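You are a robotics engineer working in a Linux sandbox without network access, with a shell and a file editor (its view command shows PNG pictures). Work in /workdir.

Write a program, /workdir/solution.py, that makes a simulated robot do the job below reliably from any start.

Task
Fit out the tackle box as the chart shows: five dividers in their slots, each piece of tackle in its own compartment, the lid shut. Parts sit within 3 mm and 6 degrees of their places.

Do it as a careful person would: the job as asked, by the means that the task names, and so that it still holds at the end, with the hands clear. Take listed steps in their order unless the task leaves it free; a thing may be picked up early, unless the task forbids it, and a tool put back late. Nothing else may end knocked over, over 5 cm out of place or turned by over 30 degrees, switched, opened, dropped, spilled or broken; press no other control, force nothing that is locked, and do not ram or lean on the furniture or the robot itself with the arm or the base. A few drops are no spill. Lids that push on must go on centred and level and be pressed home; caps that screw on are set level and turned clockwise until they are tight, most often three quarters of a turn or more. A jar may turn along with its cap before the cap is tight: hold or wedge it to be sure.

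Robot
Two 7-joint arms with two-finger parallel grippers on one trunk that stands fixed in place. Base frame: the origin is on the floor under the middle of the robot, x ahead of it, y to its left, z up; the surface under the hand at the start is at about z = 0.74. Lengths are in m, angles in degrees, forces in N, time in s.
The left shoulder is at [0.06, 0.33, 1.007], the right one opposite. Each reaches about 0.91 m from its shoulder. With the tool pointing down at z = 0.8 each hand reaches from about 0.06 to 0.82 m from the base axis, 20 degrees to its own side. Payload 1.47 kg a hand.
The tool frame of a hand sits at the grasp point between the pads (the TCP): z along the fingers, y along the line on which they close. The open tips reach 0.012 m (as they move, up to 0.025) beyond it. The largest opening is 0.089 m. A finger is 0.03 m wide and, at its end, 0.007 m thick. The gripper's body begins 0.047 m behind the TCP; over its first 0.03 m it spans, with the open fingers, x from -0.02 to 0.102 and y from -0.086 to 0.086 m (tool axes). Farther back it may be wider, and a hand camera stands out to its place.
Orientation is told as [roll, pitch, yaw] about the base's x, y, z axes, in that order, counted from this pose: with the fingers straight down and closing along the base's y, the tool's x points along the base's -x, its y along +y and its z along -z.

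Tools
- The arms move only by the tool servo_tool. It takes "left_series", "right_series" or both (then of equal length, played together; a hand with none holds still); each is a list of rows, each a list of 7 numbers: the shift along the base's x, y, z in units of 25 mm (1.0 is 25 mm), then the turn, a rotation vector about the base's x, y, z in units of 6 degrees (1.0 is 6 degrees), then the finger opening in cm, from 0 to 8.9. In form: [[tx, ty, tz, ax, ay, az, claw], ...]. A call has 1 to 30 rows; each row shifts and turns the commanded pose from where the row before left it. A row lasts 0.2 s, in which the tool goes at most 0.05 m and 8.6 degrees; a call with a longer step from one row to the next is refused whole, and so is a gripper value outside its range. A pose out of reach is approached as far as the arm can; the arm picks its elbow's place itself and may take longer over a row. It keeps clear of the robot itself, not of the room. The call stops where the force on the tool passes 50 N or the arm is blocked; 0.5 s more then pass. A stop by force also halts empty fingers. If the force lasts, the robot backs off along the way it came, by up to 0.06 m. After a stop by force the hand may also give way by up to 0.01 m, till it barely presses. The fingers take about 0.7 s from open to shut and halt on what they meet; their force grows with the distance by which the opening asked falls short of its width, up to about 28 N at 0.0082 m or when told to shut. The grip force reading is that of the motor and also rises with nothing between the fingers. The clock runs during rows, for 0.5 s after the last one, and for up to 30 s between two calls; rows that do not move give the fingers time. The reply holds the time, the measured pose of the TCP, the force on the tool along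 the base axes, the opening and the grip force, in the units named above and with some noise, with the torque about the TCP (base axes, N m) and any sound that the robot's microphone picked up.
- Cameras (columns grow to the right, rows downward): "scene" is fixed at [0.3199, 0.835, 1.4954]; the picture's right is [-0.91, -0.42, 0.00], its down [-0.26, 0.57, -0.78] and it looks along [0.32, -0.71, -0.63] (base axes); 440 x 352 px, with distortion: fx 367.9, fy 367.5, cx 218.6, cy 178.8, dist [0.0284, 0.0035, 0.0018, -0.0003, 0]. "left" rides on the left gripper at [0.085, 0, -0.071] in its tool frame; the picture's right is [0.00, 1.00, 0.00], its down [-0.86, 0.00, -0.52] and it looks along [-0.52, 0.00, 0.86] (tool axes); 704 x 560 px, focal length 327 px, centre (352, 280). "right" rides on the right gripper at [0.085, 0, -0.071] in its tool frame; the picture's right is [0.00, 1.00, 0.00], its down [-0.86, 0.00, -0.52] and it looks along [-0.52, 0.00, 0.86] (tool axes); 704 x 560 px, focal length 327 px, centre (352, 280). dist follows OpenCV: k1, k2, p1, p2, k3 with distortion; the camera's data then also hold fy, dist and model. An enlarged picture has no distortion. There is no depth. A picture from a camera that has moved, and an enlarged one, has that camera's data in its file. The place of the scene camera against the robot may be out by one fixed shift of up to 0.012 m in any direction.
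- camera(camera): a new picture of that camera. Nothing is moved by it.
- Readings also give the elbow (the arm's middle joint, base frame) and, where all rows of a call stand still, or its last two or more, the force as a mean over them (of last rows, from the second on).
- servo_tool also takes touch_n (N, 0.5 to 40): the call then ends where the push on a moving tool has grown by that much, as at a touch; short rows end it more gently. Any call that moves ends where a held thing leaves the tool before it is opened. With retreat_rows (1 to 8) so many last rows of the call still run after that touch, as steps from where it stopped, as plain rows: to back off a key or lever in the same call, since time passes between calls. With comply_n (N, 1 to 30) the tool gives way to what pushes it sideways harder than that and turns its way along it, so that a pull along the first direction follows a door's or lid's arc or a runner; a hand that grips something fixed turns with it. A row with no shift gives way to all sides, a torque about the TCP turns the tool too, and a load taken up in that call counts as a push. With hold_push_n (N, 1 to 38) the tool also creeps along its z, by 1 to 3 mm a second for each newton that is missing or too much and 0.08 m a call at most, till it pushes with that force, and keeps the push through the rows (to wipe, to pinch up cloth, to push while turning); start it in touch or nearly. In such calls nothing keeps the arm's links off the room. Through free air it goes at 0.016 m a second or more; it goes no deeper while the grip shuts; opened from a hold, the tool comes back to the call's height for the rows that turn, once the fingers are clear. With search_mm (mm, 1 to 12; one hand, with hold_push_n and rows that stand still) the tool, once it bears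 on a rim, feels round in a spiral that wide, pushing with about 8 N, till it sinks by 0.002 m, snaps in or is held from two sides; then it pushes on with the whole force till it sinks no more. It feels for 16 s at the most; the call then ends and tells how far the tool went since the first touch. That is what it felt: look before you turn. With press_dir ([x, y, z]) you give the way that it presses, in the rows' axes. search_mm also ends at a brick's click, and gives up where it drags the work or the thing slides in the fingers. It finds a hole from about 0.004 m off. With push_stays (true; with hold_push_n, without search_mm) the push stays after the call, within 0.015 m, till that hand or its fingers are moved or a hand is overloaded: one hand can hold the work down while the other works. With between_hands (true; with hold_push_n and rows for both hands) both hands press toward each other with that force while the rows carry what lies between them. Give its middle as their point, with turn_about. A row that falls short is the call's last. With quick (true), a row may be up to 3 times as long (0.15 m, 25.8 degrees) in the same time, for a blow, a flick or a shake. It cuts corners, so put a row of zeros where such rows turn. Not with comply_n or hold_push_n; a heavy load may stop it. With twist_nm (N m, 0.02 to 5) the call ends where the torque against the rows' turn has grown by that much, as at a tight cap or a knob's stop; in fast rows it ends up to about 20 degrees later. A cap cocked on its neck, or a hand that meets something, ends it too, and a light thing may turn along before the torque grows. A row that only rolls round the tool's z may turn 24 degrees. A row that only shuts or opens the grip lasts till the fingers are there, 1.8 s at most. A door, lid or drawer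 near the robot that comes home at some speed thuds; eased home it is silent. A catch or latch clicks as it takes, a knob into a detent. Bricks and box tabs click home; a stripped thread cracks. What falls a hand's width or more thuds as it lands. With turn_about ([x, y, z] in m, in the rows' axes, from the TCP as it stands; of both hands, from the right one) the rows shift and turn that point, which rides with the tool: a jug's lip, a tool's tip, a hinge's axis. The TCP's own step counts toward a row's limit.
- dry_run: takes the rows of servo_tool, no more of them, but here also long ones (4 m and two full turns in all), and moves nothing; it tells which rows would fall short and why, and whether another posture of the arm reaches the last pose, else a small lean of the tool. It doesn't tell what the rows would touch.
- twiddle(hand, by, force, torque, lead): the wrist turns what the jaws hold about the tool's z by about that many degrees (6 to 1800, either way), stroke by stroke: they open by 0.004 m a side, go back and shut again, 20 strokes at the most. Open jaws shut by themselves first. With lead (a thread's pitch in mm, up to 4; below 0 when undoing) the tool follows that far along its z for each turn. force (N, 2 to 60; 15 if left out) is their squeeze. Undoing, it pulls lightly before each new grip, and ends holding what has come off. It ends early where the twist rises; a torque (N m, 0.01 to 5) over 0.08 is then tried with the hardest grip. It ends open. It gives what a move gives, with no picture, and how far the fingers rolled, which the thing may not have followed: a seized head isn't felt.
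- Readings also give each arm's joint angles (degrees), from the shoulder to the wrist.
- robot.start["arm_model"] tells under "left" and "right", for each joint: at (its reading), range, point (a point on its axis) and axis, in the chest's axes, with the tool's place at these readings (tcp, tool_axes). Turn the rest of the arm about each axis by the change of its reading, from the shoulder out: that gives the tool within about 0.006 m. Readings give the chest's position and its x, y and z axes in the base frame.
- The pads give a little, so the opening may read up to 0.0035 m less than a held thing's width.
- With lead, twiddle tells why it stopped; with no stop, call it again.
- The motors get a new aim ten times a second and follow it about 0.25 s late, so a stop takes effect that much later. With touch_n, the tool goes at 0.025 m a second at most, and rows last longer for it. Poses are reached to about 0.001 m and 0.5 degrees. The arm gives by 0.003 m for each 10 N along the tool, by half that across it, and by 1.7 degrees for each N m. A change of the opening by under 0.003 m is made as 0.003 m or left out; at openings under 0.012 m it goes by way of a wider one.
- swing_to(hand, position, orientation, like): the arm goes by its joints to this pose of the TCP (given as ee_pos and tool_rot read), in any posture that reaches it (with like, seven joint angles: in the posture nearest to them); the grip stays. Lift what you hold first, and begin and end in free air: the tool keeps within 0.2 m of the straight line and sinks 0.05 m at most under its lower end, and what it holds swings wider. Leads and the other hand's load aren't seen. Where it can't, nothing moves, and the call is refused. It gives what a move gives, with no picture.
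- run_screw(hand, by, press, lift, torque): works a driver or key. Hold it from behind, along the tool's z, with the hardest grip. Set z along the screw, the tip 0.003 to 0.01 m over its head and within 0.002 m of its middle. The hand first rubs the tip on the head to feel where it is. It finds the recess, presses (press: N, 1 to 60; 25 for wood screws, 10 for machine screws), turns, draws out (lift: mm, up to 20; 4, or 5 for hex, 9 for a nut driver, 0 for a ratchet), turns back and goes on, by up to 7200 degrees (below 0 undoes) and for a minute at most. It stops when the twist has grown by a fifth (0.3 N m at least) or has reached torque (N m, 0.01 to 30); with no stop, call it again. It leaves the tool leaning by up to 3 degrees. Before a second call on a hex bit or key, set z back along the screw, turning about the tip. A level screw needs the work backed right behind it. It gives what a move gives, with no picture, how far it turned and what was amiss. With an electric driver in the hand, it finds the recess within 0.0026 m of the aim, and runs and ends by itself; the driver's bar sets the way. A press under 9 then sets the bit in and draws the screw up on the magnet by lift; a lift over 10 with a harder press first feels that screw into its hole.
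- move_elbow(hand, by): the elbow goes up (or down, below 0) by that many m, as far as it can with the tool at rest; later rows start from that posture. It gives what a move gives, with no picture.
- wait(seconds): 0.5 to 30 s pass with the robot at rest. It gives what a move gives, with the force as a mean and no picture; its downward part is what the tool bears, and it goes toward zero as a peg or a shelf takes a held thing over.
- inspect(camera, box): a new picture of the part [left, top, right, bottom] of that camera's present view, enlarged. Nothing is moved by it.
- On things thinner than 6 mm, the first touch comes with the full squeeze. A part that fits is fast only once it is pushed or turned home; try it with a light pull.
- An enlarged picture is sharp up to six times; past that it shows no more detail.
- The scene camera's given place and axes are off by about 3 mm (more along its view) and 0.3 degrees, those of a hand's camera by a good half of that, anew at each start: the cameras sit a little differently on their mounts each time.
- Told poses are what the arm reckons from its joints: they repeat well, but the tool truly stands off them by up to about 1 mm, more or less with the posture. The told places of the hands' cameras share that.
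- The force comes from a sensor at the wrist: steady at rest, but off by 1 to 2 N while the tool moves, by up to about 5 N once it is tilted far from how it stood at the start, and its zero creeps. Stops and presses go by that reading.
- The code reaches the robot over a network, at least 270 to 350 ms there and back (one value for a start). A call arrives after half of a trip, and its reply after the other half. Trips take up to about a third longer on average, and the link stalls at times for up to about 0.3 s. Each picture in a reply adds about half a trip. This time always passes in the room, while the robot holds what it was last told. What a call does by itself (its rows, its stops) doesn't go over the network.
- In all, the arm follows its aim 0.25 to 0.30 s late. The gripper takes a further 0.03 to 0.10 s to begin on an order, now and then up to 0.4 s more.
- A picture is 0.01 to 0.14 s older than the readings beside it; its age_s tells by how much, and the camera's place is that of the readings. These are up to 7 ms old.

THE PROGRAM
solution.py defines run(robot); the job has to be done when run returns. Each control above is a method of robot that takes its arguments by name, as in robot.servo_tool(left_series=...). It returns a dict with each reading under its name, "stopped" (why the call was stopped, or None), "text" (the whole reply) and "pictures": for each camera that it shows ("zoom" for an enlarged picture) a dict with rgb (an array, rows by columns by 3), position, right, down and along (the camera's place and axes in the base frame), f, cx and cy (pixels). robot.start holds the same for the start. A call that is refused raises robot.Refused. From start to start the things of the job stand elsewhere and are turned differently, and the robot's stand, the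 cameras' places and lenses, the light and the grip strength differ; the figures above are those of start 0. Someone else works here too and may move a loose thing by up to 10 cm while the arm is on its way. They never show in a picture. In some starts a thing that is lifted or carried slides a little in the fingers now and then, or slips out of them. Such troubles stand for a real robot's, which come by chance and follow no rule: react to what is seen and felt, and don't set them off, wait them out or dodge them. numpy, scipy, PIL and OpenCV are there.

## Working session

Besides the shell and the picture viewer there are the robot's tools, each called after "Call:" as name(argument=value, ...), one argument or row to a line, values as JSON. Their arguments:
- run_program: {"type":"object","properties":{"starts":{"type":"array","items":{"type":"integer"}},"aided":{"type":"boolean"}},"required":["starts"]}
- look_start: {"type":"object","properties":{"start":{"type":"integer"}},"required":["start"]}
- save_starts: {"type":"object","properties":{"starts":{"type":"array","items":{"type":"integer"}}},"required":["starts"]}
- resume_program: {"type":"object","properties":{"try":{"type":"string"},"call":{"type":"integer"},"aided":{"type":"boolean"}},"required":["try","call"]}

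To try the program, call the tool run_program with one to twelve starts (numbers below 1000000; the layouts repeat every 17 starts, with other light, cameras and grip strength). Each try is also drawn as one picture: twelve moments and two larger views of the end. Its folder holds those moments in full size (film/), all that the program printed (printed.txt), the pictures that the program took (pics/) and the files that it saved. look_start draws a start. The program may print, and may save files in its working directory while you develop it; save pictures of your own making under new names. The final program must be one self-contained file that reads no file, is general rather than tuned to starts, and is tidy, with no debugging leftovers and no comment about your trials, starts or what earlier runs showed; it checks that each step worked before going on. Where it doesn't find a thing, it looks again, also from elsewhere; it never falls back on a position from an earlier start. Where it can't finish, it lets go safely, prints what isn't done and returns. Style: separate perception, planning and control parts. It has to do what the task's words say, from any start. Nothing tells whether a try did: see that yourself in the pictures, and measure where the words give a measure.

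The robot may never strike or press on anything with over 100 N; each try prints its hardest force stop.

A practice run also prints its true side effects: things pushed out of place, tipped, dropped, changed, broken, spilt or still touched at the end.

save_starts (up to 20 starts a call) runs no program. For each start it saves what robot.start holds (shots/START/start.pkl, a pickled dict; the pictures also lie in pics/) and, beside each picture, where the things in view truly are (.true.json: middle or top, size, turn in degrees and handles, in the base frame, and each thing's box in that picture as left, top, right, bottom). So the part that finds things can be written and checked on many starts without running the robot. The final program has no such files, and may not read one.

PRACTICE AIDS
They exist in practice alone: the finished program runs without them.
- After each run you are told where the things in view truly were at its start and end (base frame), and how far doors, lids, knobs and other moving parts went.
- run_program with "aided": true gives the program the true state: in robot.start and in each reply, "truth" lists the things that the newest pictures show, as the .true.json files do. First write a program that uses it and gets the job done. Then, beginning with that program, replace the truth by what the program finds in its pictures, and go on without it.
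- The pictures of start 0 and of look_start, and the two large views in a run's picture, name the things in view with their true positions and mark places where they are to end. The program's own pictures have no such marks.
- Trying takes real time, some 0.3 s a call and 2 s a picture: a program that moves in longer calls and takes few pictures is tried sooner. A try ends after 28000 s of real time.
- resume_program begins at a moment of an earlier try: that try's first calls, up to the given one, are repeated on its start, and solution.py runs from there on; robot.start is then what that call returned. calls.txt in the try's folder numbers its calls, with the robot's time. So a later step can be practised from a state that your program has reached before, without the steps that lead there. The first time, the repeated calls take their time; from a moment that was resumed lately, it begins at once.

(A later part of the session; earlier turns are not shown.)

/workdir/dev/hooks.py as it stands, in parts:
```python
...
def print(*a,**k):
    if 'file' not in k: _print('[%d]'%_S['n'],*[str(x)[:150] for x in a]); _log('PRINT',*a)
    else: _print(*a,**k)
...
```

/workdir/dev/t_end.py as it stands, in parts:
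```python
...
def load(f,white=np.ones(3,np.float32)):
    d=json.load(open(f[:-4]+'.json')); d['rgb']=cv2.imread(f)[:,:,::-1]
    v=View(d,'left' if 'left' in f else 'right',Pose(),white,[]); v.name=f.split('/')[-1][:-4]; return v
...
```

Call:
run_program(
  starts=[424,425,426,427,428,429,430,431,432,433,434,435],
  aided=true,
)

```text
start 424: the simulator could not run this start; take another

start 425: the program ran to its end; ended at 1332 s after 617 calls; force stops 0; side effects: none; picture: runs/054_start425/film.png
truly, at the start (base frame, m): tackle box middle [0.63, 0.005, 0.758], turned -94.0 degrees; yellow divider middle [0.643, 0.327, 0.767], turned -82.0 degrees; yellow divider middle [0.648, 0.287, 0.767], turned -82.0 degrees; yellow divider middle [0.654, 0.248, 0.767], turned -82.0 degrees; yellow divider middle [0.659, 0.208, 0.767], turned -82.0 degrees; yellow divider middle [0.665, 0.169, 0.767], turned -82.0 degrees; green minnow lure middle [0.466, -0.227, 0.749], turned -89.0 degrees; pink pencil lure middle [0.59, -0.235, 0.76], turned -90.0 degrees; orange crank lure middle [0.58, -0.354, 0.76], turned -90.0 degrees; red popper lure middle [0.588, -0.42, 0.748], turned -178.0 degrees; bell sinker middle [0.633, -0.355, 0.763], turned -90.0 degrees; purple bead tub middle [0.515, -0.374, 0.763], turned 89.0 degrees; white float middle [0.76, -0.193, 0.748], turned 115.0 degrees; blue leader spool middle [0.687, -0.174, 0.76], turned 151.0 degrees; tackle board middle [0.615, -0.285, 0.75], turned -90.0 degrees; divider board middle [0.654, 0.248, 0.75], turned -82.0 degrees
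truly, at the end (base frame, m): tackle box middle [0.627, 0.004, 0.758], turned -92.0 degrees; yellow divider middle [0.576, 0.082, 0.759], turned -92.0 degrees; yellow divider middle [0.628, 0.042, 0.759], turned -93.0 degrees; yellow divider middle [0.681, 0.002, 0.759], turned 88.0 degrees; yellow divider middle [0.571, -0.031, 0.759], turned -92.0 degrees; yellow divider middle [0.623, -0.072, 0.759], turned 88.0 degrees; green minnow lure middle [0.685, 0.058, 0.753], turned -94.0 degrees; pink pencil lure middle [0.679, -0.056, 0.752], turned -93.0 degrees; orange crank lure middle [0.629, 0.082, 0.752], turned -92.0 degrees; red popper lure middle [0.626, -0.013, 0.752], turned -93.0 degrees; bell sinker middle [0.623, -0.09, 0.755], turned -66.0 degrees; purple bead tub middle [0.576, 0.102, 0.755], turned -30.0 degrees; white float middle [0.577, 0.027, 0.752], turned -97.0 degrees; blue leader spool middle [0.571, -0.07, 0.752], turned 59.0 degrees; tackle board middle [0.615, -0.285, 0.75], turned -90.0 degrees; divider board middle [0.654, 0.248, 0.75], turned -82.0 degrees
truly, parts that move: tackle box lid turns from 0 (shut) to 125 (open) degrees: 125 at the start, -0 to 125 on the way, -0 at the end
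[93] Setback: the divider slipped out.
[126] set down divider 489,21,741
[144] set down divider 491,21,759
[311] drag pencil True 1 676,-60,837 y-3 l1 7s
[461] drag bead tub True 1 575,102,843 y0 l0 8s
[512] drag float True 1 580,20,838 y-138 l0 9s
[528] drag float True 1 572,14,838 y87 l0 6s
[544] drag float True 1 572,14,837 y-93 l0 6s
END min 2,-1,2 y-2 t134 | pen 0,-1,1 y-1 t0 | cra -1,2,1 y0 t0 | pop -0,2,1 y-1 t0 | sin -1,1,0 t0 | bea -0,1,1 t0 | flo 3,2,0 y-5 t54 | lea 1,0,1 t0 lid []
[617] The tackle box is fitted out and shut.
calls 617 t 1332.1 real 1632

start 426: the program ran to its end; ended at 1147 s after 527 calls; force stops 0; side effects: none; picture: runs/054_start426/film.png
truly, at the start (base frame, m): tackle box middle [0.592, -0.021, 0.758], turned -90.0 degrees; yellow divider middle [0.565, 0.3, 0.767], turned -90.0 degrees; yellow divider middle [0.565, 0.26, 0.767], turned -90.0 degrees; yellow divider middle [0.565, 0.22, 0.767], turned -90.0 degrees; yellow divider middle [0.565, 0.18, 0.767], turned -90.0 degrees; yellow divider middle [0.565, 0.14, 0.767], turned -90.0 degrees; green minnow lure middle [0.432, -0.373, 0.748], turned -76.0 degrees; pink pencil lure middle [0.54, -0.285, 0.76], turned -90.0 degrees; orange crank lure middle [0.53, -0.404, 0.76], turned -90.0 degrees; red popper lure middle [0.522, -0.494, 0.748], turned 38.0 degrees; bell sinker middle [0.583, -0.405, 0.763], turned -90.0 degrees; purple bead tub middle [0.405, -0.122, 0.751], turned -123.0 degrees; white float middle [0.703, -0.292, 0.749], turned -170.0 degrees; blue leader spool middle [0.68, -0.417, 0.758], turned 121.0 degrees; tackle box lid middle [0.727, -0.021, 0.847], turned to 125.0 degrees (shut 0.0, open 125.0); divider board middle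 [0.565, 0.22, 0.75], turned -90.0 degrees
truly, at the end (base frame, m): tackle box middle [0.587, -0.021, 0.758], turned -90.0 degrees; yellow divider middle [0.533, 0.054, 0.759], turned -90.0 degrees; yellow divider middle [0.587, 0.017, 0.759], turned -90.0 degrees; yellow divider middle [0.641, -0.02, 0.759], turned 91.0 degrees; yellow divider middle [0.534, -0.059, 0.759], turned -90.0 degrees; yellow divider middle [0.587, -0.096, 0.759], turned -90.0 degrees; green minnow lure middle [0.64, 0.037, 0.752], turned -91.0 degrees; pink pencil lure middle [0.642, -0.077, 0.752], turned -89.0 degrees; orange crank lure middle [0.587, 0.055, 0.752], turned -87.0 degrees; red popper lure middle [0.588, -0.038, 0.752], turned -91.0 degrees; purple bead tub middle [0.53, 0.074, 0.755], turned 80.0 degrees; white float middle [0.529, -0.002, 0.752], turned -88.0 degrees; blue leader spool middle [0.534, -0.098, 0.752], turned 125.0 degrees; tackle board middle [0.565, -0.335, 0.75], turned -90.0 degrees; divider board middle [0.565, 0.223, 0.75], turned -91.0 degrees
truly, parts that move: tackle box lid turns from 0 (shut) to 125 (open) degrees: 125 at the start, -0 to 125 on the way, -0 at the end
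[196] drag pencil True 1 640,-80,837 y-1 l0 9s
[377] drag float True 1 533,-13,838 y89 l0 9s
[393] drag float True 1 532,-12,839 y-91 l0 10s
[410] drag float True 1 532,-13,839 y134 l0 12s
[461] set down minnow 460,-20,748
END min -1,1,1 y-1 t0 | pen 1,1,1 y1 t0 | cra 0,-0,1 y3 t0 | pop 1,2,1 y-1 t0 | bea -3,0,1 t0 | flo -4,0,0 y2 t19 | lea 1,-1,1 t0 lid [-0.0]
[527] The tackle box is fitted out and shut.
calls 527 t 1147.2 real 1552

start 427: the program ran to its end; ended at 1075 s after 497 calls; force stops 0; side effects: none; picture: runs/054_start427/film.png
truly, at the start (base frame, m): tackle box middle [0.518, 0.013, 0.758], turned -85.0 degrees; yellow divider middle [0.523, 0.347, 0.767], turned -101.0 degrees; yellow divider middle [0.515, 0.308, 0.767], turned -101.0 degrees; yellow divider middle [0.508, 0.269, 0.767], turned -101.0 degrees; yellow divider middle [0.5, 0.23, 0.767], turned -101.0 degrees; yellow divider middle [0.492, 0.19, 0.767], turned -101.0 degrees; green minnow lure middle [0.434, -0.44, 0.748], turned 11.0 degrees; pink pencil lure middle [0.49, -0.235, 0.76], turned -90.0 degrees; orange crank lure middle [0.48, -0.354, 0.76], turned -90.0 degrees; red popper lure middle [0.379, -0.087, 0.748], turned -86.0 degrees; bell sinker middle [0.533, -0.355, 0.763], turned -90.0 degrees; purple bead tub middle [0.43, -0.183, 0.763], turned -149.0 degrees; white float middle [0.671, -0.182, 0.748], turned 26.0 degrees; blue leader spool middle [0.598, -0.442, 0.748], turned -54.0 degrees; tackle box lid middle [0.652, 0.025, 0.847], turned to 125.0 degrees (shut 0.0, open 125.0); divider board middle [0.508, 0.269, 0.75], turned -101.0 degrees
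truly, at the end (base frame, m): tackle box middle [0.512, 0.012, 0.758], turned -85.0 degrees; yellow divider middle [0.452, 0.082, 0.759], turned -85.0 degrees; yellow divider middle [0.509, 0.049, 0.759], turned -85.0 degrees; yellow divider middle [0.566, 0.017, 0.759], turned 96.0 degrees; yellow divider middle [0.462, -0.03, 0.759], turned -85.0 degrees; yellow divider middle [0.519, -0.063, 0.759], turned -85.0 degrees; green minnow lure middle [0.559, 0.074, 0.752], turned -84.0 degrees; pink pencil lure middle [0.571, -0.039, 0.752], turned -84.0 degrees; orange crank lure middle [0.506, 0.088, 0.752], turned -86.0 degrees; red popper lure middle [0.514, -0.005, 0.752], turned -85.0 degrees; bell sinker middle [0.521, -0.082, 0.755], turned -162.0 degrees; purple bead tub middle [0.449, 0.102, 0.755], turned 176.0 degrees; white float middle [0.457, 0.024, 0.752], turned -85.0 degrees; blue leader spool middle [0.466, -0.068, 0.752], turned -93.0 degrees; tackle board middle [0.515, -0.285, 0.75], turned -90.0 degrees; divider board middle [0.508, 0.27, 0.75], turned -101.0 degrees
truly, parts that move: tackle box lid turns from 0 (shut) to 125 (open) degrees: 125 at the start, -0 to 125 on the way, -0 at the end
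[198] drag minnow True 1 559,88,837 y7 l0 11s
[252] drag pencil True 1 571,-43,836 y6 l0 7s
END min -2,0,1 y1 t0 | pen 0,1,1 y1 t0 | cra 1,0,1 y-1 t0 | pop 1,2,1 y0 t0 | sin 1,0,0 t0 | bea -1,0,1 t0 | flo 0,-2,0 y0 t19 | lea 1,0,1 t0 lid []
[497] The tackle box is fitted out and shut.
calls 497 t 1075.2 real 1504

start 428: the program ran to its end; ended at 927 s after 466 calls; force stops 0; side effects: none; picture: runs/054_start428/film.png
truly, at the start (base frame, m): tackle box middle [0.54, 0.051, 0.758], turned -77.0 degrees; yellow divider middle [0.514, 0.399, 0.767], turned -85.0 degrees; yellow divider middle [0.518, 0.359, 0.767], turned -85.0 degrees; yellow divider middle [0.521, 0.319, 0.767], turned -85.0 degrees; yellow divider middle [0.524, 0.279, 0.767], turned -85.0 degrees; yellow divider middle [0.528, 0.239, 0.767], turned -85.0 degrees; green minnow lure middle [0.646, -0.149, 0.748], turned -78.0 degrees; pink pencil lure middle [0.49, -0.185, 0.76], turned -90.0 degrees; orange crank lure middle [0.48, -0.304, 0.76], turned -90.0 degrees; red popper lure middle [0.414, -0.217, 0.76], turned -168.0 degrees; bell sinker middle [0.533, -0.305, 0.763], turned -90.0 degrees; purple bead tub middle [0.655, -0.228, 0.751], turned 74.0 degrees; white float middle [0.372, -0.096, 0.748], turned 59.0 degrees; blue leader spool middle [0.633, -0.306, 0.757], turned 167.0 degrees; tackle board middle [0.515, -0.235, 0.75], turned -90.0 degrees; tackle box lid middle [0.671, 0.08, 0.847], turned to 125.0 degrees (shut 0.0, open 125.0)
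truly, at the end (base frame, m): tackle box middle [0.534, 0.051, 0.758], turned -77.0 degrees; yellow divider middle [0.464, 0.112, 0.759], turned -77.0 degrees; yellow divider middle [0.526, 0.088, 0.759], turned -77.0 degrees; yellow divider middle [0.587, 0.064, 0.759], turned 104.0 degrees; yellow divider middle [0.49, 0.002, 0.759], turned -77.0 degrees; yellow divider middle [0.552, -0.023, 0.759], turned -77.0 degrees; green minnow lure middle [0.572, 0.119, 0.752], turned -77.0 degrees; pink pencil lure middle [0.6, 0.01, 0.752], turned -76.0 degrees; orange crank lure middle [0.517, 0.126, 0.752], turned -80.0 degrees; red popper lure middle [0.538, 0.034, 0.752], turned -76.0 degrees; bell sinker middle [0.556, -0.042, 0.755], turned -122.0 degrees; purple bead tub middle [0.458, 0.131, 0.755], turned 40.0 degrees; white float middle [0.477, 0.057, 0.752], turned -77.0 degrees; blue leader spool middle [0.499, -0.035, 0.752], turned -178.0 degrees; divider board middle [0.52, 0.325, 0.75], turned -84.0 degrees; tackle board middle [0.515, -0.235, 0.75], turned -90.0 degrees
truly, parts that move: tackle box lid turns from 0 (shut) to 125 (open) degrees: 125 at the start, -0 to 125 on the way, -0 at the end
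[198] drag minnow True 1 570,131,837 y15 l0 9s
END min -2,0,1 y0 t0 | pen 1,2,1 y1 t0 | cra 0,1,1 y-3 t0 | pop 0,1,1 y1 t0 | sin 1,-1,0 t0 | bea -2,0,1 t0 | flo -0,-0,0 y0 t19 | lea 1,0,1 t0 lid []
[466] The tackle box is fitted out and shut.
calls 466 t 927.1 real 1448

start 429: the program ran to its end; ended at 1349 s after 621 calls; force stops 0; side effects: none; picture: runs/054_start429/film.png
truly, at the start (base frame, m): tackle box middle [0.533, 0.057, 0.758], turned -84.0 degrees; yellow divider middle [0.515, 0.396, 0.767], turned -103.0 degrees; yellow divider middle [0.506, 0.357, 0.767], turned -103.0 degrees; yellow divider middle [0.497, 0.318, 0.767], turned -103.0 degrees; yellow divider middle [0.488, 0.279, 0.767], turned -103.0 degrees; yellow divider middle [0.479, 0.24, 0.767], turned -103.0 degrees; green minnow lure middle [0.459, -0.401, 0.748], turned 147.0 degrees; pink pencil lure middle [0.49, -0.185, 0.76], turned -90.0 degrees; orange crank lure middle [0.48, -0.304, 0.76], turned -90.0 degrees; red popper lure middle [0.381, -0.097, 0.748], turned -162.0 degrees; bell sinker middle [0.533, -0.305, 0.763], turned -90.0 degrees; purple bead tub middle [0.585, -0.088, 0.753], turned -180.0 degrees; white float middle [0.589, -0.193, 0.76], turned -65.0 degrees; blue leader spool middle [0.663, -0.143, 0.748], turned -11.0 degrees; tackle board middle [0.515, -0.235, 0.75], turned -90.0 degrees; tackle box lid middle [0.667, 0.071, 0.847], turned to 125.0 degrees (shut 0.0, open 125.0)
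truly, at the end (base frame, m): tackle box middle [0.529, 0.058, 0.758], turned -83.0 degrees; yellow divider middle [0.466, 0.126, 0.759], turned -83.0 degrees; yellow divider middle [0.524, 0.095, 0.759], turned -82.0 degrees; yellow divider middle [0.583, 0.065, 0.759], turned 98.0 degrees; yellow divider middle [0.48, 0.013, 0.759], turned -83.0 degrees; yellow divider middle [0.539, -0.017, 0.759], turned -83.0 degrees; green minnow lure middle [0.576, 0.122, 0.752], turned -82.0 degrees; pink pencil lure middle [0.591, 0.007, 0.752], turned -83.0 degrees; orange crank lure middle [0.52, 0.132, 0.752], turned -81.0 degrees; red popper lure middle [0.531, 0.041, 0.752], turned -82.0 degrees; bell sinker middle [0.541, -0.037, 0.755], turned -96.0 degrees; purple bead tub middle [0.464, 0.143, 0.755], turned 6.0 degrees; white float middle [0.472, 0.07, 0.752], turned -83.0 degrees; blue leader spool middle [0.485, -0.025, 0.752], turned -149.0 degrees; divider board middle [0.497, 0.318, 0.75], turned -103.0 degrees; tackle board middle [0.515, -0.235, 0.75], turned -90.0 degrees
truly, parts that move: tackle box lid turns from 0 (shut) to 125 (open) degrees: 125 at the start, -0 to 125 on the way, -0 at the end
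[201] drag minnow True 1 572,134,838 y98 l0 9s
[217] drag minnow True 1 572,133,837 y-82 l0 8s
[270] drag pencil True 1 589,2,836 y8 l0 6s
[332] drag crank True 1 516,138,837 y98 l0 7s
[383] drag popper True 1 528,56,836 y-82 l0 482s
[400] drag popper True 1 526,54,836 y98 l0 11s
[417] drag popper True 1 526,54,835 y143 l0 10s
[542] set down bead tub 400,39,755
END min 0,1,1 y1 t0 | pen 1,-1,1 y0 t0 | cra 0,-2,1 y2 t0 | pop -0,2,1 y1 t0 | sin 0,-1,0 t0 | bea -0,-3,1 t0 | flo -1,0,0 y0 t19 | lea 0,-1,1 t0 lid []
[621] The tackle box is fitted out and shut.
calls 621 t 1348.7 real 1639

start 430: the program ran to its end; ended at 1013 s after 464 calls; force stops 0; side effects: none; picture: runs/054_start430/film.png
truly, at the start (base frame, m): tackle box middle [0.492, 0.032, 0.758], turned -88.0 degrees; yellow divider middle [0.441, 0.376, 0.767], turned -65.0 degrees; yellow divider middle [0.457, 0.339, 0.767], turned -65.0 degrees; yellow divider middle [0.474, 0.303, 0.767], turned -65.0 degrees; yellow divider middle [0.49, 0.267, 0.767], turned -65.0 degrees; yellow divider middle [0.507, 0.23, 0.767], turned -65.0 degrees; green minnow lure middle [0.367, -0.247, 0.76], turned 93.0 degrees; pink pencil lure middle [0.44, -0.185, 0.76], turned -90.0 degrees; orange crank lure middle [0.43, -0.304, 0.76], turned -90.0 degrees; red popper lure middle [0.345, -0.351, 0.758], turned -6.0 degrees; bell sinker middle [0.483, -0.305, 0.763], turned -90.0 degrees; purple bead tub middle [0.516, -0.396, 0.751], turned 0.0 degrees; white float middle [0.554, -0.316, 0.76], turned 60.0 degrees; blue leader spool middle [0.353, -0.074, 0.748], turned -169.0 degrees; tackle box lid middle [0.627, 0.037, 0.847], turned to 125.0 degrees (shut 0.0, open 125.0);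 divider board middle [0.474, 0.303, 0.75], turned -65.0 degrees
truly, at the end (base frame, m): tackle box middle [0.49, 0.03, 0.758], turned -87.0 degrees; yellow divider middle [0.432, 0.102, 0.759], turned -86.0 degrees; yellow divider middle [0.488, 0.068, 0.759], turned -86.0 degrees; yellow divider middle [0.545, 0.033, 0.759], turned 94.0 degrees; yellow divider middle [0.439, -0.01, 0.759], turned -86.0 degrees; yellow divider middle [0.495, -0.045, 0.759], turned -87.0 degrees; green minnow lure middle [0.541, 0.091, 0.752], turned -87.0 degrees; pink pencil lure middle [0.548, -0.023, 0.752], turned -82.0 degrees; orange crank lure middle [0.486, 0.106, 0.752], turned -91.0 degrees; red popper lure middle [0.491, 0.011, 0.752], turned -85.0 degrees; bell sinker middle [0.496, -0.065, 0.755], turned -161.0 degrees; purple bead tub middle [0.429, 0.121, 0.755], turned -82.0 degrees; white float middle [0.435, 0.047, 0.752], turned -86.0 degrees; blue leader spool middle [0.441, -0.048, 0.752], turned -30.0 degrees; divider board middle [0.475, 0.299, 0.75], turned -66.0 degrees; tackle board middle [0.465, -0.235, 0.75], turned -90.0 degrees
truly, parts that move: tackle box lid turns from 0 (shut) to 125 (open) degrees: 125 at the start, -0 to 125 on the way, -0 at the end
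END min 0,1,1 y0 t0 | pen 1,1,1 y5 t0 | cra -0,0,1 y-4 t0 | pop 0,-0,1 y2 t0 | sin 1,-0,0 t0 | bea -2,-1,1 t0 | flo -0,1,0 y1 t19 | lea 1,1,1 t0 lid []
[464] The tackle box is fitted out and shut.
calls 464 t 1013.3 real 1449

start 431: the simulator could not run this start; take another

start 432: the program ran to its end; ended at 1120 s after 522 calls; force stops 0; side effects: none; picture: runs/054_start432/film.png
truly, at the start (base frame, m): tackle box middle [0.539, -0.085, 0.758], turned -88.0 degrees; yellow divider middle [0.56, 0.242, 0.767], turned -107.0 degrees; yellow divider middle [0.548, 0.203, 0.767], turned -107.0 degrees; yellow divider middle [0.536, 0.165, 0.767], turned -107.0 degrees; yellow divider middle [0.525, 0.127, 0.767], turned -107.0 degrees; yellow divider middle [0.513, 0.089, 0.767], turned -107.0 degrees; green minnow lure middle [0.408, -0.071, 0.748], turned 75.0 degrees; pink pencil lure middle [0.49, -0.335, 0.76], turned -90.0 degrees; orange crank lure middle [0.48, -0.454, 0.76], turned -90.0 degrees; red popper lure middle [0.697, -0.265, 0.748], turned 74.0 degrees; bell sinker middle [0.533, -0.455, 0.763], turned -90.0 degrees; purple bead tub middle [0.362, -0.337, 0.751], turned -42.0 degrees; white float middle [0.409, -0.254, 0.748], turned 4.0 degrees; blue leader spool middle [0.644, -0.415, 0.754], turned 34.0 degrees; divider board middle [0.536, 0.165, 0.75], turned -107.0 degrees; tackle box lid middle [0.673, -0.08, 0.847], turned to 125.0 degrees (shut 0.0, open 125.0)
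truly, at the end (base frame, m): tackle box middle [0.531, -0.085, 0.758], turned -89.0 degrees; yellow divider middle [0.475, -0.011, 0.759], turned -89.0 degrees; yellow divider middle [0.53, -0.048, 0.759], turned -89.0 degrees; yellow divider middle [0.585, -0.084, 0.759], turned 92.0 degrees; yellow divider middle [0.478, -0.125, 0.759], turned -89.0 degrees; yellow divider middle [0.533, -0.161, 0.759], turned -89.0 degrees; green minnow lure middle [0.583, -0.027, 0.752], turned -87.0 degrees; pink pencil lure middle [0.586, -0.143, 0.752], turned -89.0 degrees; orange crank lure middle [0.53, -0.008, 0.752], turned -90.0 degrees; red popper lure middle [0.531, -0.104, 0.752], turned -87.0 degrees; bell sinker middle [0.533, -0.18, 0.755], turned 117.0 degrees; purple bead tub middle [0.476, 0.009, 0.755], turned -87.0 degrees; white float middle [0.476, -0.067, 0.752], turned -88.0 degrees; blue leader spool middle [0.48, -0.163, 0.752], turned 31.0 degrees; tackle board middle [0.515, -0.385, 0.75], turned -90.0 degrees; divider board middle [0.537, 0.166, 0.75], turned -107.0 degrees
truly, parts that move: tackle box lid turns from 0 (shut) to 125 (open) degrees: 125 at the start, -0 to 125 on the way, -0 at the end
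[225] drag pencil True 1 583,-142,836 y-44 l0 8s
[241] drag pencil True 1 583,-147,836 y46 l0 9s
[257] drag pencil True 1 587,-146,837 y91 l0 8s
[405] drag bead tub True 1 475,9,843 y0 l0 11s
END min -1,-0,1 y2 t0 | pen -0,-2,1 y0 t0 | cra 0,1,1 y-1 t0 | pop -0,-0,1 y2 t0 | sin 0,-0,0 t0 | bea 1,0,1 t0 | flo -1,0,0 y1 t19 | lea 2,-1,1 t0 lid []
[522] The tackle box is fitted out and shut.
calls 522 t 1119.4 real 1548

start 433: the program ran to its end; ended at 972 s after 470 calls; force stops 0; side effects: none; picture: runs/054_start433/film.png
truly, at the start (base frame, m): tackle box middle [0.623, -0.016, 0.758], turned -89.0 degrees; yellow divider middle [0.603, 0.299, 0.767], turned -91.0 degrees; yellow divider middle [0.603, 0.259, 0.767], turned -91.0 degrees; yellow divider middle [0.603, 0.219, 0.767], turned -91.0 degrees; yellow divider middle [0.602, 0.179, 0.767], turned -91.0 degrees; yellow divider middle [0.602, 0.139, 0.767], turned -91.0 degrees; green minnow lure middle [0.513, -0.265, 0.76], turned -79.0 degrees; pink pencil lure middle [0.59, -0.285, 0.76], turned -90.0 degrees; orange crank lure middle [0.58, -0.404, 0.76], turned -90.0 degrees; red popper lure middle [0.479, -0.083, 0.748], turned 19.0 degrees; bell sinker middle [0.633, -0.405, 0.763], turned -90.0 degrees; purple bead tub middle [0.463, -0.46, 0.751], turned 123.0 degrees; white float middle [0.697, -0.477, 0.748], turned -146.0 degrees; blue leader spool middle [0.764, -0.367, 0.748], turned 70.0 degrees; divider board middle [0.603, 0.219, 0.75], turned -91.0 degrees; tackle board middle [0.615, -0.335, 0.75], turned -90.0 degrees
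truly, at the end (base frame, m): tackle box middle [0.617, -0.018, 0.758], turned -89.0 degrees; yellow divider middle [0.562, 0.056, 0.759], turned -89.0 degrees; yellow divider middle [0.617, 0.02, 0.759], turned -89.0 degrees; yellow divider middle [0.671, -0.017, 0.759], turned 91.0 degrees; yellow divider middle [0.564, -0.057, 0.759], turned -89.0 degrees; yellow divider middle [0.618, -0.094, 0.759], turned -89.0 degrees; green minnow lure middle [0.669, 0.042, 0.752], turned -90.0 degrees; pink pencil lure middle [0.673, -0.073, 0.752], turned -90.0 degrees; orange crank lure middle [0.616, 0.058, 0.752], turned -88.0 degrees; red popper lure middle [0.618, -0.038, 0.752], turned -89.0 degrees; bell sinker middle [0.619, -0.112, 0.755], turned 117.0 degrees; purple bead tub middle [0.562, 0.077, 0.755], turned 95.0 degrees; white float middle [0.564, 0.0, 0.752], turned -89.0 degrees; blue leader spool middle [0.566, -0.095, 0.752], turned 99.0 degrees; tackle board middle [0.615, -0.335, 0.75], turned -90.0 degrees; divider board middle [0.603, 0.215, 0.75], turned -91.0 degrees
truly, parts that move: tackle box lid turns from 0 (shut) to 125 (open) degrees: 125 at the start, -0 to 125 on the way, -0 at the end
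[194] drag minnow True 1 670,52,837 y0 l15 7s
[274] drag crank True 1 615,59,836 y-89 l0 7s
END min -1,2,1 y-1 t0 | pen 1,1,1 y-1 t0 | cra 0,-0,1 y1 t0 | pop 1,-1,1 y0 t0 | sin 0,1,0 t0 | bea 1,1,1 t0 | flo 1,0,0 y0 t19 | lea 2,-0,1 t0 lid []
[470] The tackle box is fitted out and shut.
calls 470 t 972.3 real 1471

start 434: the program did not end by itself; ended at 739 s after 388 calls; force stops 0; side effects: none; picture: runs/054_start434/film.png
truly, at the start (base frame, m): tackle box middle [0.645, -0.085, 0.758], turned -101.0 degrees; yellow divider middle [0.615, 0.25, 0.767], turned -90.0 degrees; yellow divider middle [0.615, 0.21, 0.767], turned -90.0 degrees; yellow divider middle [0.615, 0.17, 0.767], turned -90.0 degrees; yellow divider middle [0.615, 0.13, 0.767], turned -90.0 degrees; yellow divider middle [0.615, 0.09, 0.767], turned -90.0 degrees; green minnow lure middle [0.458, -0.174, 0.748], turned -73.0 degrees; pink pencil lure middle [0.621, -0.336, 0.76], turned -97.0 degrees; orange crank lure middle [0.597, -0.453, 0.76], turned -97.0 degrees; red popper lure middle [0.733, -0.396, 0.76], turned 159.0 degrees; bell sinker middle [0.65, -0.46, 0.763], turned -97.0 degrees; purple bead tub middle [0.456, -0.518, 0.751], turned 144.0 degrees; white float middle [0.503, -0.426, 0.751], turned -175.0 degrees; blue leader spool middle [0.465, -0.267, 0.748], turned -164.0 degrees; divider board middle [0.615, 0.17, 0.75], turned -90.0 degrees; tackle box lid middle [0.778, -0.111, 0.847], turned to 125.0 degrees (shut 0.0, open 125.0)
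truly, at the end (base frame, m): tackle box middle [0.641, -0.087, 0.758], turned -101.0 degrees; yellow divider middle [0.603, -0.003, 0.759], turned -101.0 degrees; yellow divider middle [0.649, -0.05, 0.759], turned -101.0 degrees; yellow divider middle [0.581, -0.114, 0.759], turned -101.0 degrees; green minnow lure middle [0.705, -0.039, 0.752], turned -100.0 degrees; orange crank lure middle [0.656, -0.011, 0.752], turned -101.0 degrees; red popper lure middle [0.637, -0.106, 0.752], turned -102.0 degrees; purple bead tub middle [0.606, 0.017, 0.755], turned -3.0 degrees; white float middle [0.503, -0.426, 0.751], turned -175.0 degrees; blue leader spool middle [0.465, -0.267, 0.748], turned -164.0 degrees; divider board middle [0.615, 0.171, 0.75], turned -90.0 degrees; tackle box lid middle [0.773, -0.112, 0.847], turned to 125.0 degrees (shut 0.0, open 125.0); chart middle [0.911, 0.242, 0.873], turned -91.0 degrees; tackle board middle [0.64, -0.388, 0.75], turned -97.0 degrees
truly, parts that move: tackle box lid turns from 0 (shut) to 125 (open) degrees: 125 at the start, 125 to 125 on the way, 125 at the end
[190] drag minnow True 1 708,-27,838 y-11 l15 8s
[238] drag pencil True 1 683,-156,838 y-11 l0 9s
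[289] drag crank True 1 656,-9,838 y79 l0 11s

start 435: the program ran to its end; ended at 1088 s after 492 calls; force stops 0; side effects: none; picture: runs/054_start435/film.png
truly, at the start (base frame, m): tackle box middle [0.481, -0.006, 0.758], turned -93.0 degrees; yellow divider middle [0.467, 0.344, 0.767], turned -96.0 degrees; yellow divider middle [0.463, 0.304, 0.767], turned -96.0 degrees; yellow divider middle [0.459, 0.264, 0.767], turned -96.0 degrees; yellow divider middle [0.455, 0.225, 0.767], turned -96.0 degrees; yellow divider middle [0.451, 0.185, 0.767], turned -96.0 degrees; green minnow lure middle [0.293, -0.26, 0.748], turned 103.0 degrees; pink pencil lure middle [0.44, -0.235, 0.76], turned -90.0 degrees; orange crank lure middle [0.43, -0.354, 0.76], turned -90.0 degrees; red popper lure middle [0.438, -0.441, 0.748], turned -60.0 degrees; bell sinker middle [0.483, -0.355, 0.763], turned -90.0 degrees; purple bead tub middle [0.592, -0.297, 0.751], turned -78.0 degrees; white float middle [0.615, -0.413, 0.748], turned 64.0 degrees; blue leader spool middle [0.598, -0.178, 0.748], turned 121.0 degrees; tackle board middle [0.465, -0.285, 0.75], turned -90.0 degrees; tackle box lid middle [0.615, -0.014, 0.847], turned to 125.0 degrees (shut 0.0, open 125.0)
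truly, at the end (base frame, m): tackle box middle [0.483, -0.008, 0.758], turned -93.0 degrees; yellow divider middle [0.433, 0.07, 0.759], turned -93.0 degrees; yellow divider middle [0.485, 0.03, 0.759], turned -92.0 degrees; yellow divider middle [0.537, -0.01, 0.759], turned 88.0 degrees; yellow divider middle [0.428, -0.043, 0.759], turned -93.0 degrees; yellow divider middle [0.48, -0.083, 0.759], turned -93.0 degrees; green minnow lure middle [0.539, 0.047, 0.752], turned -93.0 degrees; pink pencil lure middle [0.535, -0.066, 0.752], turned -93.0 degrees; orange crank lure middle [0.486, 0.069, 0.752], turned -91.0 degrees; red popper lure middle [0.483, -0.026, 0.752], turned -93.0 degrees; bell sinker middle [0.479, -0.102, 0.755], turned -91.0 degrees; purple bead tub middle [0.434, 0.09, 0.755], turned -96.0 degrees; white float middle [0.43, 0.012, 0.752], turned -94.0 degrees; blue leader spool middle [0.426, -0.082, 0.752], turned 74.0 degrees; tackle board middle [0.465, -0.285, 0.75], turned -90.0 degrees; divider board middle [0.459, 0.263, 0.75], turned -96.0 degrees
truly, parts that move: tackle box lid turns from 0 (shut) to 125 (open) degrees: 125 at the start, -0 to 125 on the way, -0 at the end
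[186] drag minnow True 1 534,60,837 y-3 l0 8s
[236] drag pencil True 1 531,-68,836 y88 l0 8s
[252] drag pencil True 1 530,-69,837 y-92 l0 8s
END min -1,1,1 y0 t0 | pen 1,2,1 y0 t0 | cra -1,1,1 y2 t0 | pop 1,1,1 y0 t0 | sin 1,1,0 t0 | bea -0,0,1 t0 | flo 0,-2,0 y-1 t19 | lea 1,-1,1 t0 lid []
[492] The tackle box is fitted out and shut.
calls 492 t 1088.0 real 1512
```

```bash
cd /workdir; uptime; nproc; tail -12 runs/054_start434/log.txt | cut -c1-220; tail -4 runs/054_start434/calls.txt; ls -lt --time-style=full-iso runs/054_start434 | head -5; ls -lt --time-style=full-iso runs/054_start434/pics | head -4; tail -5 runs/054_start434/printed.txt; ls -l --time-style=full-iso runs/054_start4*/printed.txt; ls runs | grep 054
```

```text
 18:51:33 up 13:54,  0 users,  load average: 0.26, 6.51, 10.92
2
[354 663s] in_hand True err 1,0,1 yaw 0 tilt 0/0 moved 0.0mm 0.0deg gap 0.0223
[355 668s] let go 623,-179,784 y79 l0 drop 9 F [-0.2, 0.4, 0.2]
[356 670s]    grip 0.0223 ask 0.0248 -> 0.0241
[357 672s]    grip 0.0241 ask 0.0212 -> 0.0212
[358 674s]    lifted F [-0.6, -0.1, 0.6]
[366 681s] inspect True sinker m0.62 err -3,4,0 yaw 0 tilt 0/0 OFF -3,3 y-2 [361, 365]
[372 692s] inspect True bead tub m0.89 err 1,0,0 yaw 0 tilt 0/0  [369, 372]
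[373 692s] choose bead tub 1s right 457,-518,782 y-135 l0 open 44/26.0 -> 607,17,797 y79 l0 drop 10 shift 0
[375 697s] confirm True m0.90 err 1,0,0 yaw 0 tilt 0/0
[380 708s] picked gap 0.0252
[386 732s] in_hand True err -0,1,1 yaw 0 tilt 0/0 moved 0.0mm 0.0deg gap 0.0252
[387 737s] let go 606,18,796 y78 l0 drop 9 F [-0.5, 0.3, 0.9]
385 733.3 s camera
386 734.0 s inspect
387 737.1 s servo_tool
388 738.9 s servo_tool
total 155940
drwxr-xr-x 2 agent agent    4096 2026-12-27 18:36:05.671123102 +0000 film
-rw-r--r-- 1 agent agent    7785 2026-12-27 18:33:12.439883551 +0000 log.txt
-rw-r--r-- 1 agent agent 1195526 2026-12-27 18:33:10.875114746 +0000 v386.pkl
drwxr-xr-x 2 agent agent   12288 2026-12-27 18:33:10.805339896 +0000 pics
total 80260
-rw-r--r-- 1 agent agent    195 1970-01-01 00:00:00.000000000 +0000 000_left.json
-rw-r--r-- 1 agent agent 513148 1970-01-01 00:00:00.000000000 +0000 000_left.png
-rw-r--r-- 1 agent agent    196 1970-01-01 00:00:00.000000000 +0000 000_right.json
[190] drag minnow True 1 708,-27,838 y-11 l15 8s
[238] drag pencil True 1 683,-156,838 y-11 l0 9s
[289] drag crank True 1 656,-9,838 y79 l0 11s
-rw-r--r-- 1 agent agent  50 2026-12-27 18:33:01.307114288 +0000 runs/054_start424/printed.txt
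-rw-r--r-- 1 agent agent 571 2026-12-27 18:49:14.255160801 +0000 runs/054_start425/printed.txt
-rw-r--r-- 1 agent agent 438 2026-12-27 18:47:53.547156943 +0000 runs/054_start426/printed.txt
-rw-r--r-- 1 agent agent 315 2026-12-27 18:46:45.407153686 +0000 runs/054_start427/printed.txt
-rw-r--r-- 1 agent agent 271 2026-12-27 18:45:49.867151030 +0000 runs/054_start428/printed.txt
-rw-r--r-- 1 agent agent 591 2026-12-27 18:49:19.255161041 +0000 runs/054_start429/printed.txt
-rw-r--r-- 1 agent agent 226 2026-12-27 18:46:31.491153020 +0000 runs/054_start430/printed.txt
-rw-r--r-- 1 agent agent  95 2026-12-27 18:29:24.823103939 +0000 runs/054_start431/printed.txt
-rw-r--r-- 1 agent agent 421 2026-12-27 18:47:30.271155830 +0000 runs/054_start432/printed.txt
-rw-r--r-- 1 agent agent 316 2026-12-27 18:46:53.159154056 +0000 runs/054_start433/printed.txt
-rw-r--r-- 1 agent agent 144 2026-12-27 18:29:16.127103523 +0000 runs/054_start434/printed.txt
-rw-r--r-- 1 agent agent 366 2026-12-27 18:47:12.427154977 +0000 runs/054_start435/printed.txt
054_start424
054_start425
054_start426
054_start427
054_start428
054_start429
054_start430
054_start431
054_start432
054_start433
054_start434
054_start435
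```

```bash
cd /workdir; for s in 425 426 429 432 435; do echo == $s; grep -E "inspect.*OFF|drag" runs/054_start$s/log.txt | cut -c1-130 | sed 's/inspect True//; s/PRINT//' | grep -B1 -A1 drag | grep -v '^--'; done
```

```text
== 425
[303 610s]  pencil m0.80 err -1,-1,-0 yaw -0 tilt 0/0 OFF 2,1 y-1 [298, 302]
[311 626s]  drag pencil True 1 676,-60,837 y-3 l1 7s
[320 639s]  pencil m0.81 err -0,-0,-0 yaw 0 tilt 0/0 OFF 1,-1 y-1 [314, 319]
[453 986s]  bead tub m0.79 err 1,-0,-1 yaw 0 tilt 0/0 OFF -7,2 y-87 [447, 452]
[461 1003s]  drag bead tub True 1 575,102,843 y0 l0 8s
[469 1012s]  bead tub m0.80 err 0,-1,-1 yaw 0 tilt 0/0 OFF -1,-0 y-87 [464, 468]
[504 1097s]  float m0.72 err -1,-0,-1 yaw 1 tilt 7/151 OFF -13,6 y-12 [499, 503]
[512 1116s]  drag float True 1 580,20,838 y-138 l0 9s
[520 1125s]  float m0.76 err -1,-0,0 yaw 0 tilt 7/90 OFF -6,5 y1 [515, 519]
[528 1144s]  drag float True 1 572,14,838 y87 l0 6s
[536 1152s]  float m0.79 err -1,1,0 yaw 0 tilt 7/90 OFF -5,6 y0 [531, 535]
[544 1171s]  drag float True 1 572,14,837 y-93 l0 6s
[552 1179s]  float m0.78 err 0,-1,-1 yaw -0 tilt 7/54 OFF 3,2 y-4 [547, 551]
== 426
[187 372s]  pencil m0.81 err -0,-1,-0 yaw -1 tilt 0/0 OFF 1,3 y-0 [182, 186]
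[196 394s]  drag pencil True 1 640,-80,837 y-1 l0 9s
[204 401s]  pencil m0.88 err 1,-2,-0 yaw -1 tilt 0/0 OFF 1,-1 y0 [199, 203]
[369 781s]  float m0.72 err 0,-0,-1 yaw -1 tilt 7/19 OFF -3,-0 y-2 [364, 368]
[377 800s]  drag float True 1 533,-13,838 y89 l0 9s
[385 813s]  float m0.77 err -0,0,-1 yaw -1 tilt 7/19 OFF -3,1 y-1 [380, 384]
[393 838s]  drag float True 1 532,-12,839 y-91 l0 10s
[401 848s]  float m0.74 err 1,-0,-1 yaw -2 tilt 7/19 OFF -3,-0 y-0 [396, 400]
[410 876s]  drag float True 1 532,-13,839 y134 l0 12s
[418 887s]  float m0.77 err 0,-1,-1 yaw -1 tilt 7/19 OFF -4,0 y1 [413, 417]
== 429
[193 371s]  minnow m0.85 err 1,-0,-0 yaw 0 tilt 0/0 OFF -1,3 y-2 [187, 192]
[201 388s]  drag minnow True 1 572,134,838 y98 l0 9s
[209 398s]  minnow m0.85 err -0,1,-0 yaw -0 tilt 0/0 OFF 1,2 y-0 [204, 208]
[217 415s]  drag minnow True 1 572,133,837 y-82 l0 8s
[226 428s]  minnow m0.84 err 1,1,-0 yaw 0 tilt 0/0 OFF 2,-0 y0 [220, 225]
[262 503s]  pencil m0.84 err -1,-1,-0 yaw -0 tilt 0/0 OFF 3,3 y-2 [257, 261]
[270 517s]  drag pencil True 1 589,2,836 y8 l0 6s
[278 526s]  pencil m0.84 err -1,-1,-0 yaw 0 tilt 0/0 OFF 0,-2 y-0 [273, 277]
[324 601s]  crank m0.85 err -0,1,-0 yaw -1 tilt 0/0 OFF 2,2 y-7 [318, 323]
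[332 616s]  drag crank True 1 516,138,837 y98 l0 7s
[340 623s]  crank m0.86 err -1,0,-0 yaw -1 tilt 0/0 OFF -0,-2 y0 [335, 339]
[375 697s]  popper m0.89 err -1,-1,-0 yaw 1 tilt 0/0 OFF -2,1 y2 [370, 374]
[383 750s]  drag popper True 1 528,56,836 y-82 l0 482s
[391 788s]  popper m0.91 err -1,-2,-0 yaw 1 tilt 0/0 OFF 1,2 y-0 [386, 390]
[400 813s]  drag popper True 1 526,54,836 y98 l0 11s
[409 828s]  popper m0.89 err -1,-1,-0 yaw -0 tilt 0/0 OFF -0,3 y-1 [403, 408]
[417 851s]  drag popper True 1 526,54,835 y143 l0 10s
[425 860s]  popper m0.90 err -0,-3,-0 yaw 0 tilt 0/0 OFF -0,0 y1 [420, 424]
== 432
[217 418s]  pencil m0.85 err -0,1,-0 yaw -1 tilt 0/0 OFF 2,1 y-0 [212, 216]
[225 435s]  drag pencil True 1 583,-142,836 y-44 l0 8s
[233 443s]  pencil m0.85 err -0,-1,-0 yaw -1 tilt 0/0 OFF 2,-3 y-0 [228, 232]
[241 462s]  drag pencil True 1 583,-147,836 y46 l0 9s
[249 473s]  pencil m0.78 err -1,1,-0 yaw -1 tilt 0/0 OFF 0,3 y0 [244, 248]
[257 490s]  drag pencil True 1 587,-146,837 y91 l0 8s
[265 498s]  pencil m0.87 err -1,1,-0 yaw -0 tilt 0/0 OFF -0,-1 y-1 [260, 264]
[397 815s]  bead tub m0.86 err -1,-0,-1 yaw 0 tilt 0/0 OFF 1,-3 y-91 [392, 396]
[405 838s]  drag bead tub True 1 475,9,843 y0 l0 11s
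[414 853s]  bead tub m0.87 err -0,0,-1 yaw 0 tilt 0/0 OFF 1,1 y-91 [408, 413]
== 435
[178 346s]  minnow m0.86 err 1,-0,-0 yaw -0 tilt 0/0 OFF 1,-2 y-2 [173, 177]
[186 365s]  drag minnow True 1 534,60,837 y-3 l0 8s
[195 379s]  minnow m0.82 err 2,-0,-0 yaw 0 tilt 0/0 OFF 1,1 y-1 [189, 194]
[228 440s]  pencil m0.84 err 1,-1,-0 yaw 0 tilt 0/0 OFF 1,1 y-0 [223, 227]
[236 458s]  drag pencil True 1 531,-68,836 y88 l0 8s
[244 466s]  pencil m0.85 err 0,-1,-0 yaw 0 tilt 0/0 OFF -0,1 y1 [239, 243]
[252 482s]  drag pencil True 1 530,-69,837 y-92 l0 8s
[260 491s]  pencil m0.85 err 1,-1,-0 yaw -0 tilt 0/0 OFF 1,1 y0 [255, 259]
```

```bash
cd /workdir; free -m; (dmesg 2>/dev/null | grep -i -E "oom|killed" | tail -5); cat runs/054_start424/printed.txt runs/054_start431/printed.txt; tail -2 runs/054_start424/log.txt runs/054_start431/log.txt; ls -l runs/054_start425/pics | sed -n '400,404p'; python3 -c "
import pickle,glob
d=pickle.load(open('runs/054_start425/v302.pkl','rb')); print(d['pic']['rgb'].shape,d['pic']['f'])
d=pickle.load(open('runs/054_start425/v303.pkl','rb')); print(d['pic']['rgb'].shape,d['pic']['f'])"; df -h /tmp /dev/shm | tail -2; du -sh /tmp 2>/dev/null; ps aux --sort=-rss | head -5 | cut -c1-150
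```

```text
               total        used        free      shared  buff/cache   available
Mem:            3984         407        2938          13         903        3577
Swap:              0           0           0
[347] drag bead tub True 1 533,64,843 y-0 l0 129s
[195] drag pencil True 1 653,-103,837 y-14 l0 9s
[261] Setback: the fingers missed the sinker.
-rw-r--r-- 1 agent agent    198 Jan  1  1970 663_left.json
-rw-r--r-- 1 agent agent 567962 Jan  1  1970 663_left.png
-rw-r--r-- 1 agent agent    198 Jan  1  1970 664_right.json
-rw-r--r-- 1 agent agent 527431 Jan  1  1970 664_right.png
-rw-r--r-- 1 agent agent    277 Jan  1  1970 665_scene.json
(560, 704, 3) 326.9
(560, 704, 3) 723.5
/dev/vda        252G   28G   54G  34% /
tmpfs           3.9G     0  3.9G   0% /dev/shm
9.8M	/tmp
USER       PID %CPU %MEM    VSZ   RSS TTY      STAT START   TIME COMMAND
root         1  0.6  0.3  69296 15684 ?        S<Ll 04:57   5:12 /process_api --firecracker-init --addr 0.0.0.0:2024 --max-ws-buffer-size 32768 --bloc
agent    16761  0.0  0.1   7112  4236 ?        R    18:51   0:00 ps aux --sort=-rss
agent      446  0.0  0.0   6080  3540 ?        Ss   04:57   0:01 bash /dev/fd/3tail: option used in invalid context -- 2
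```

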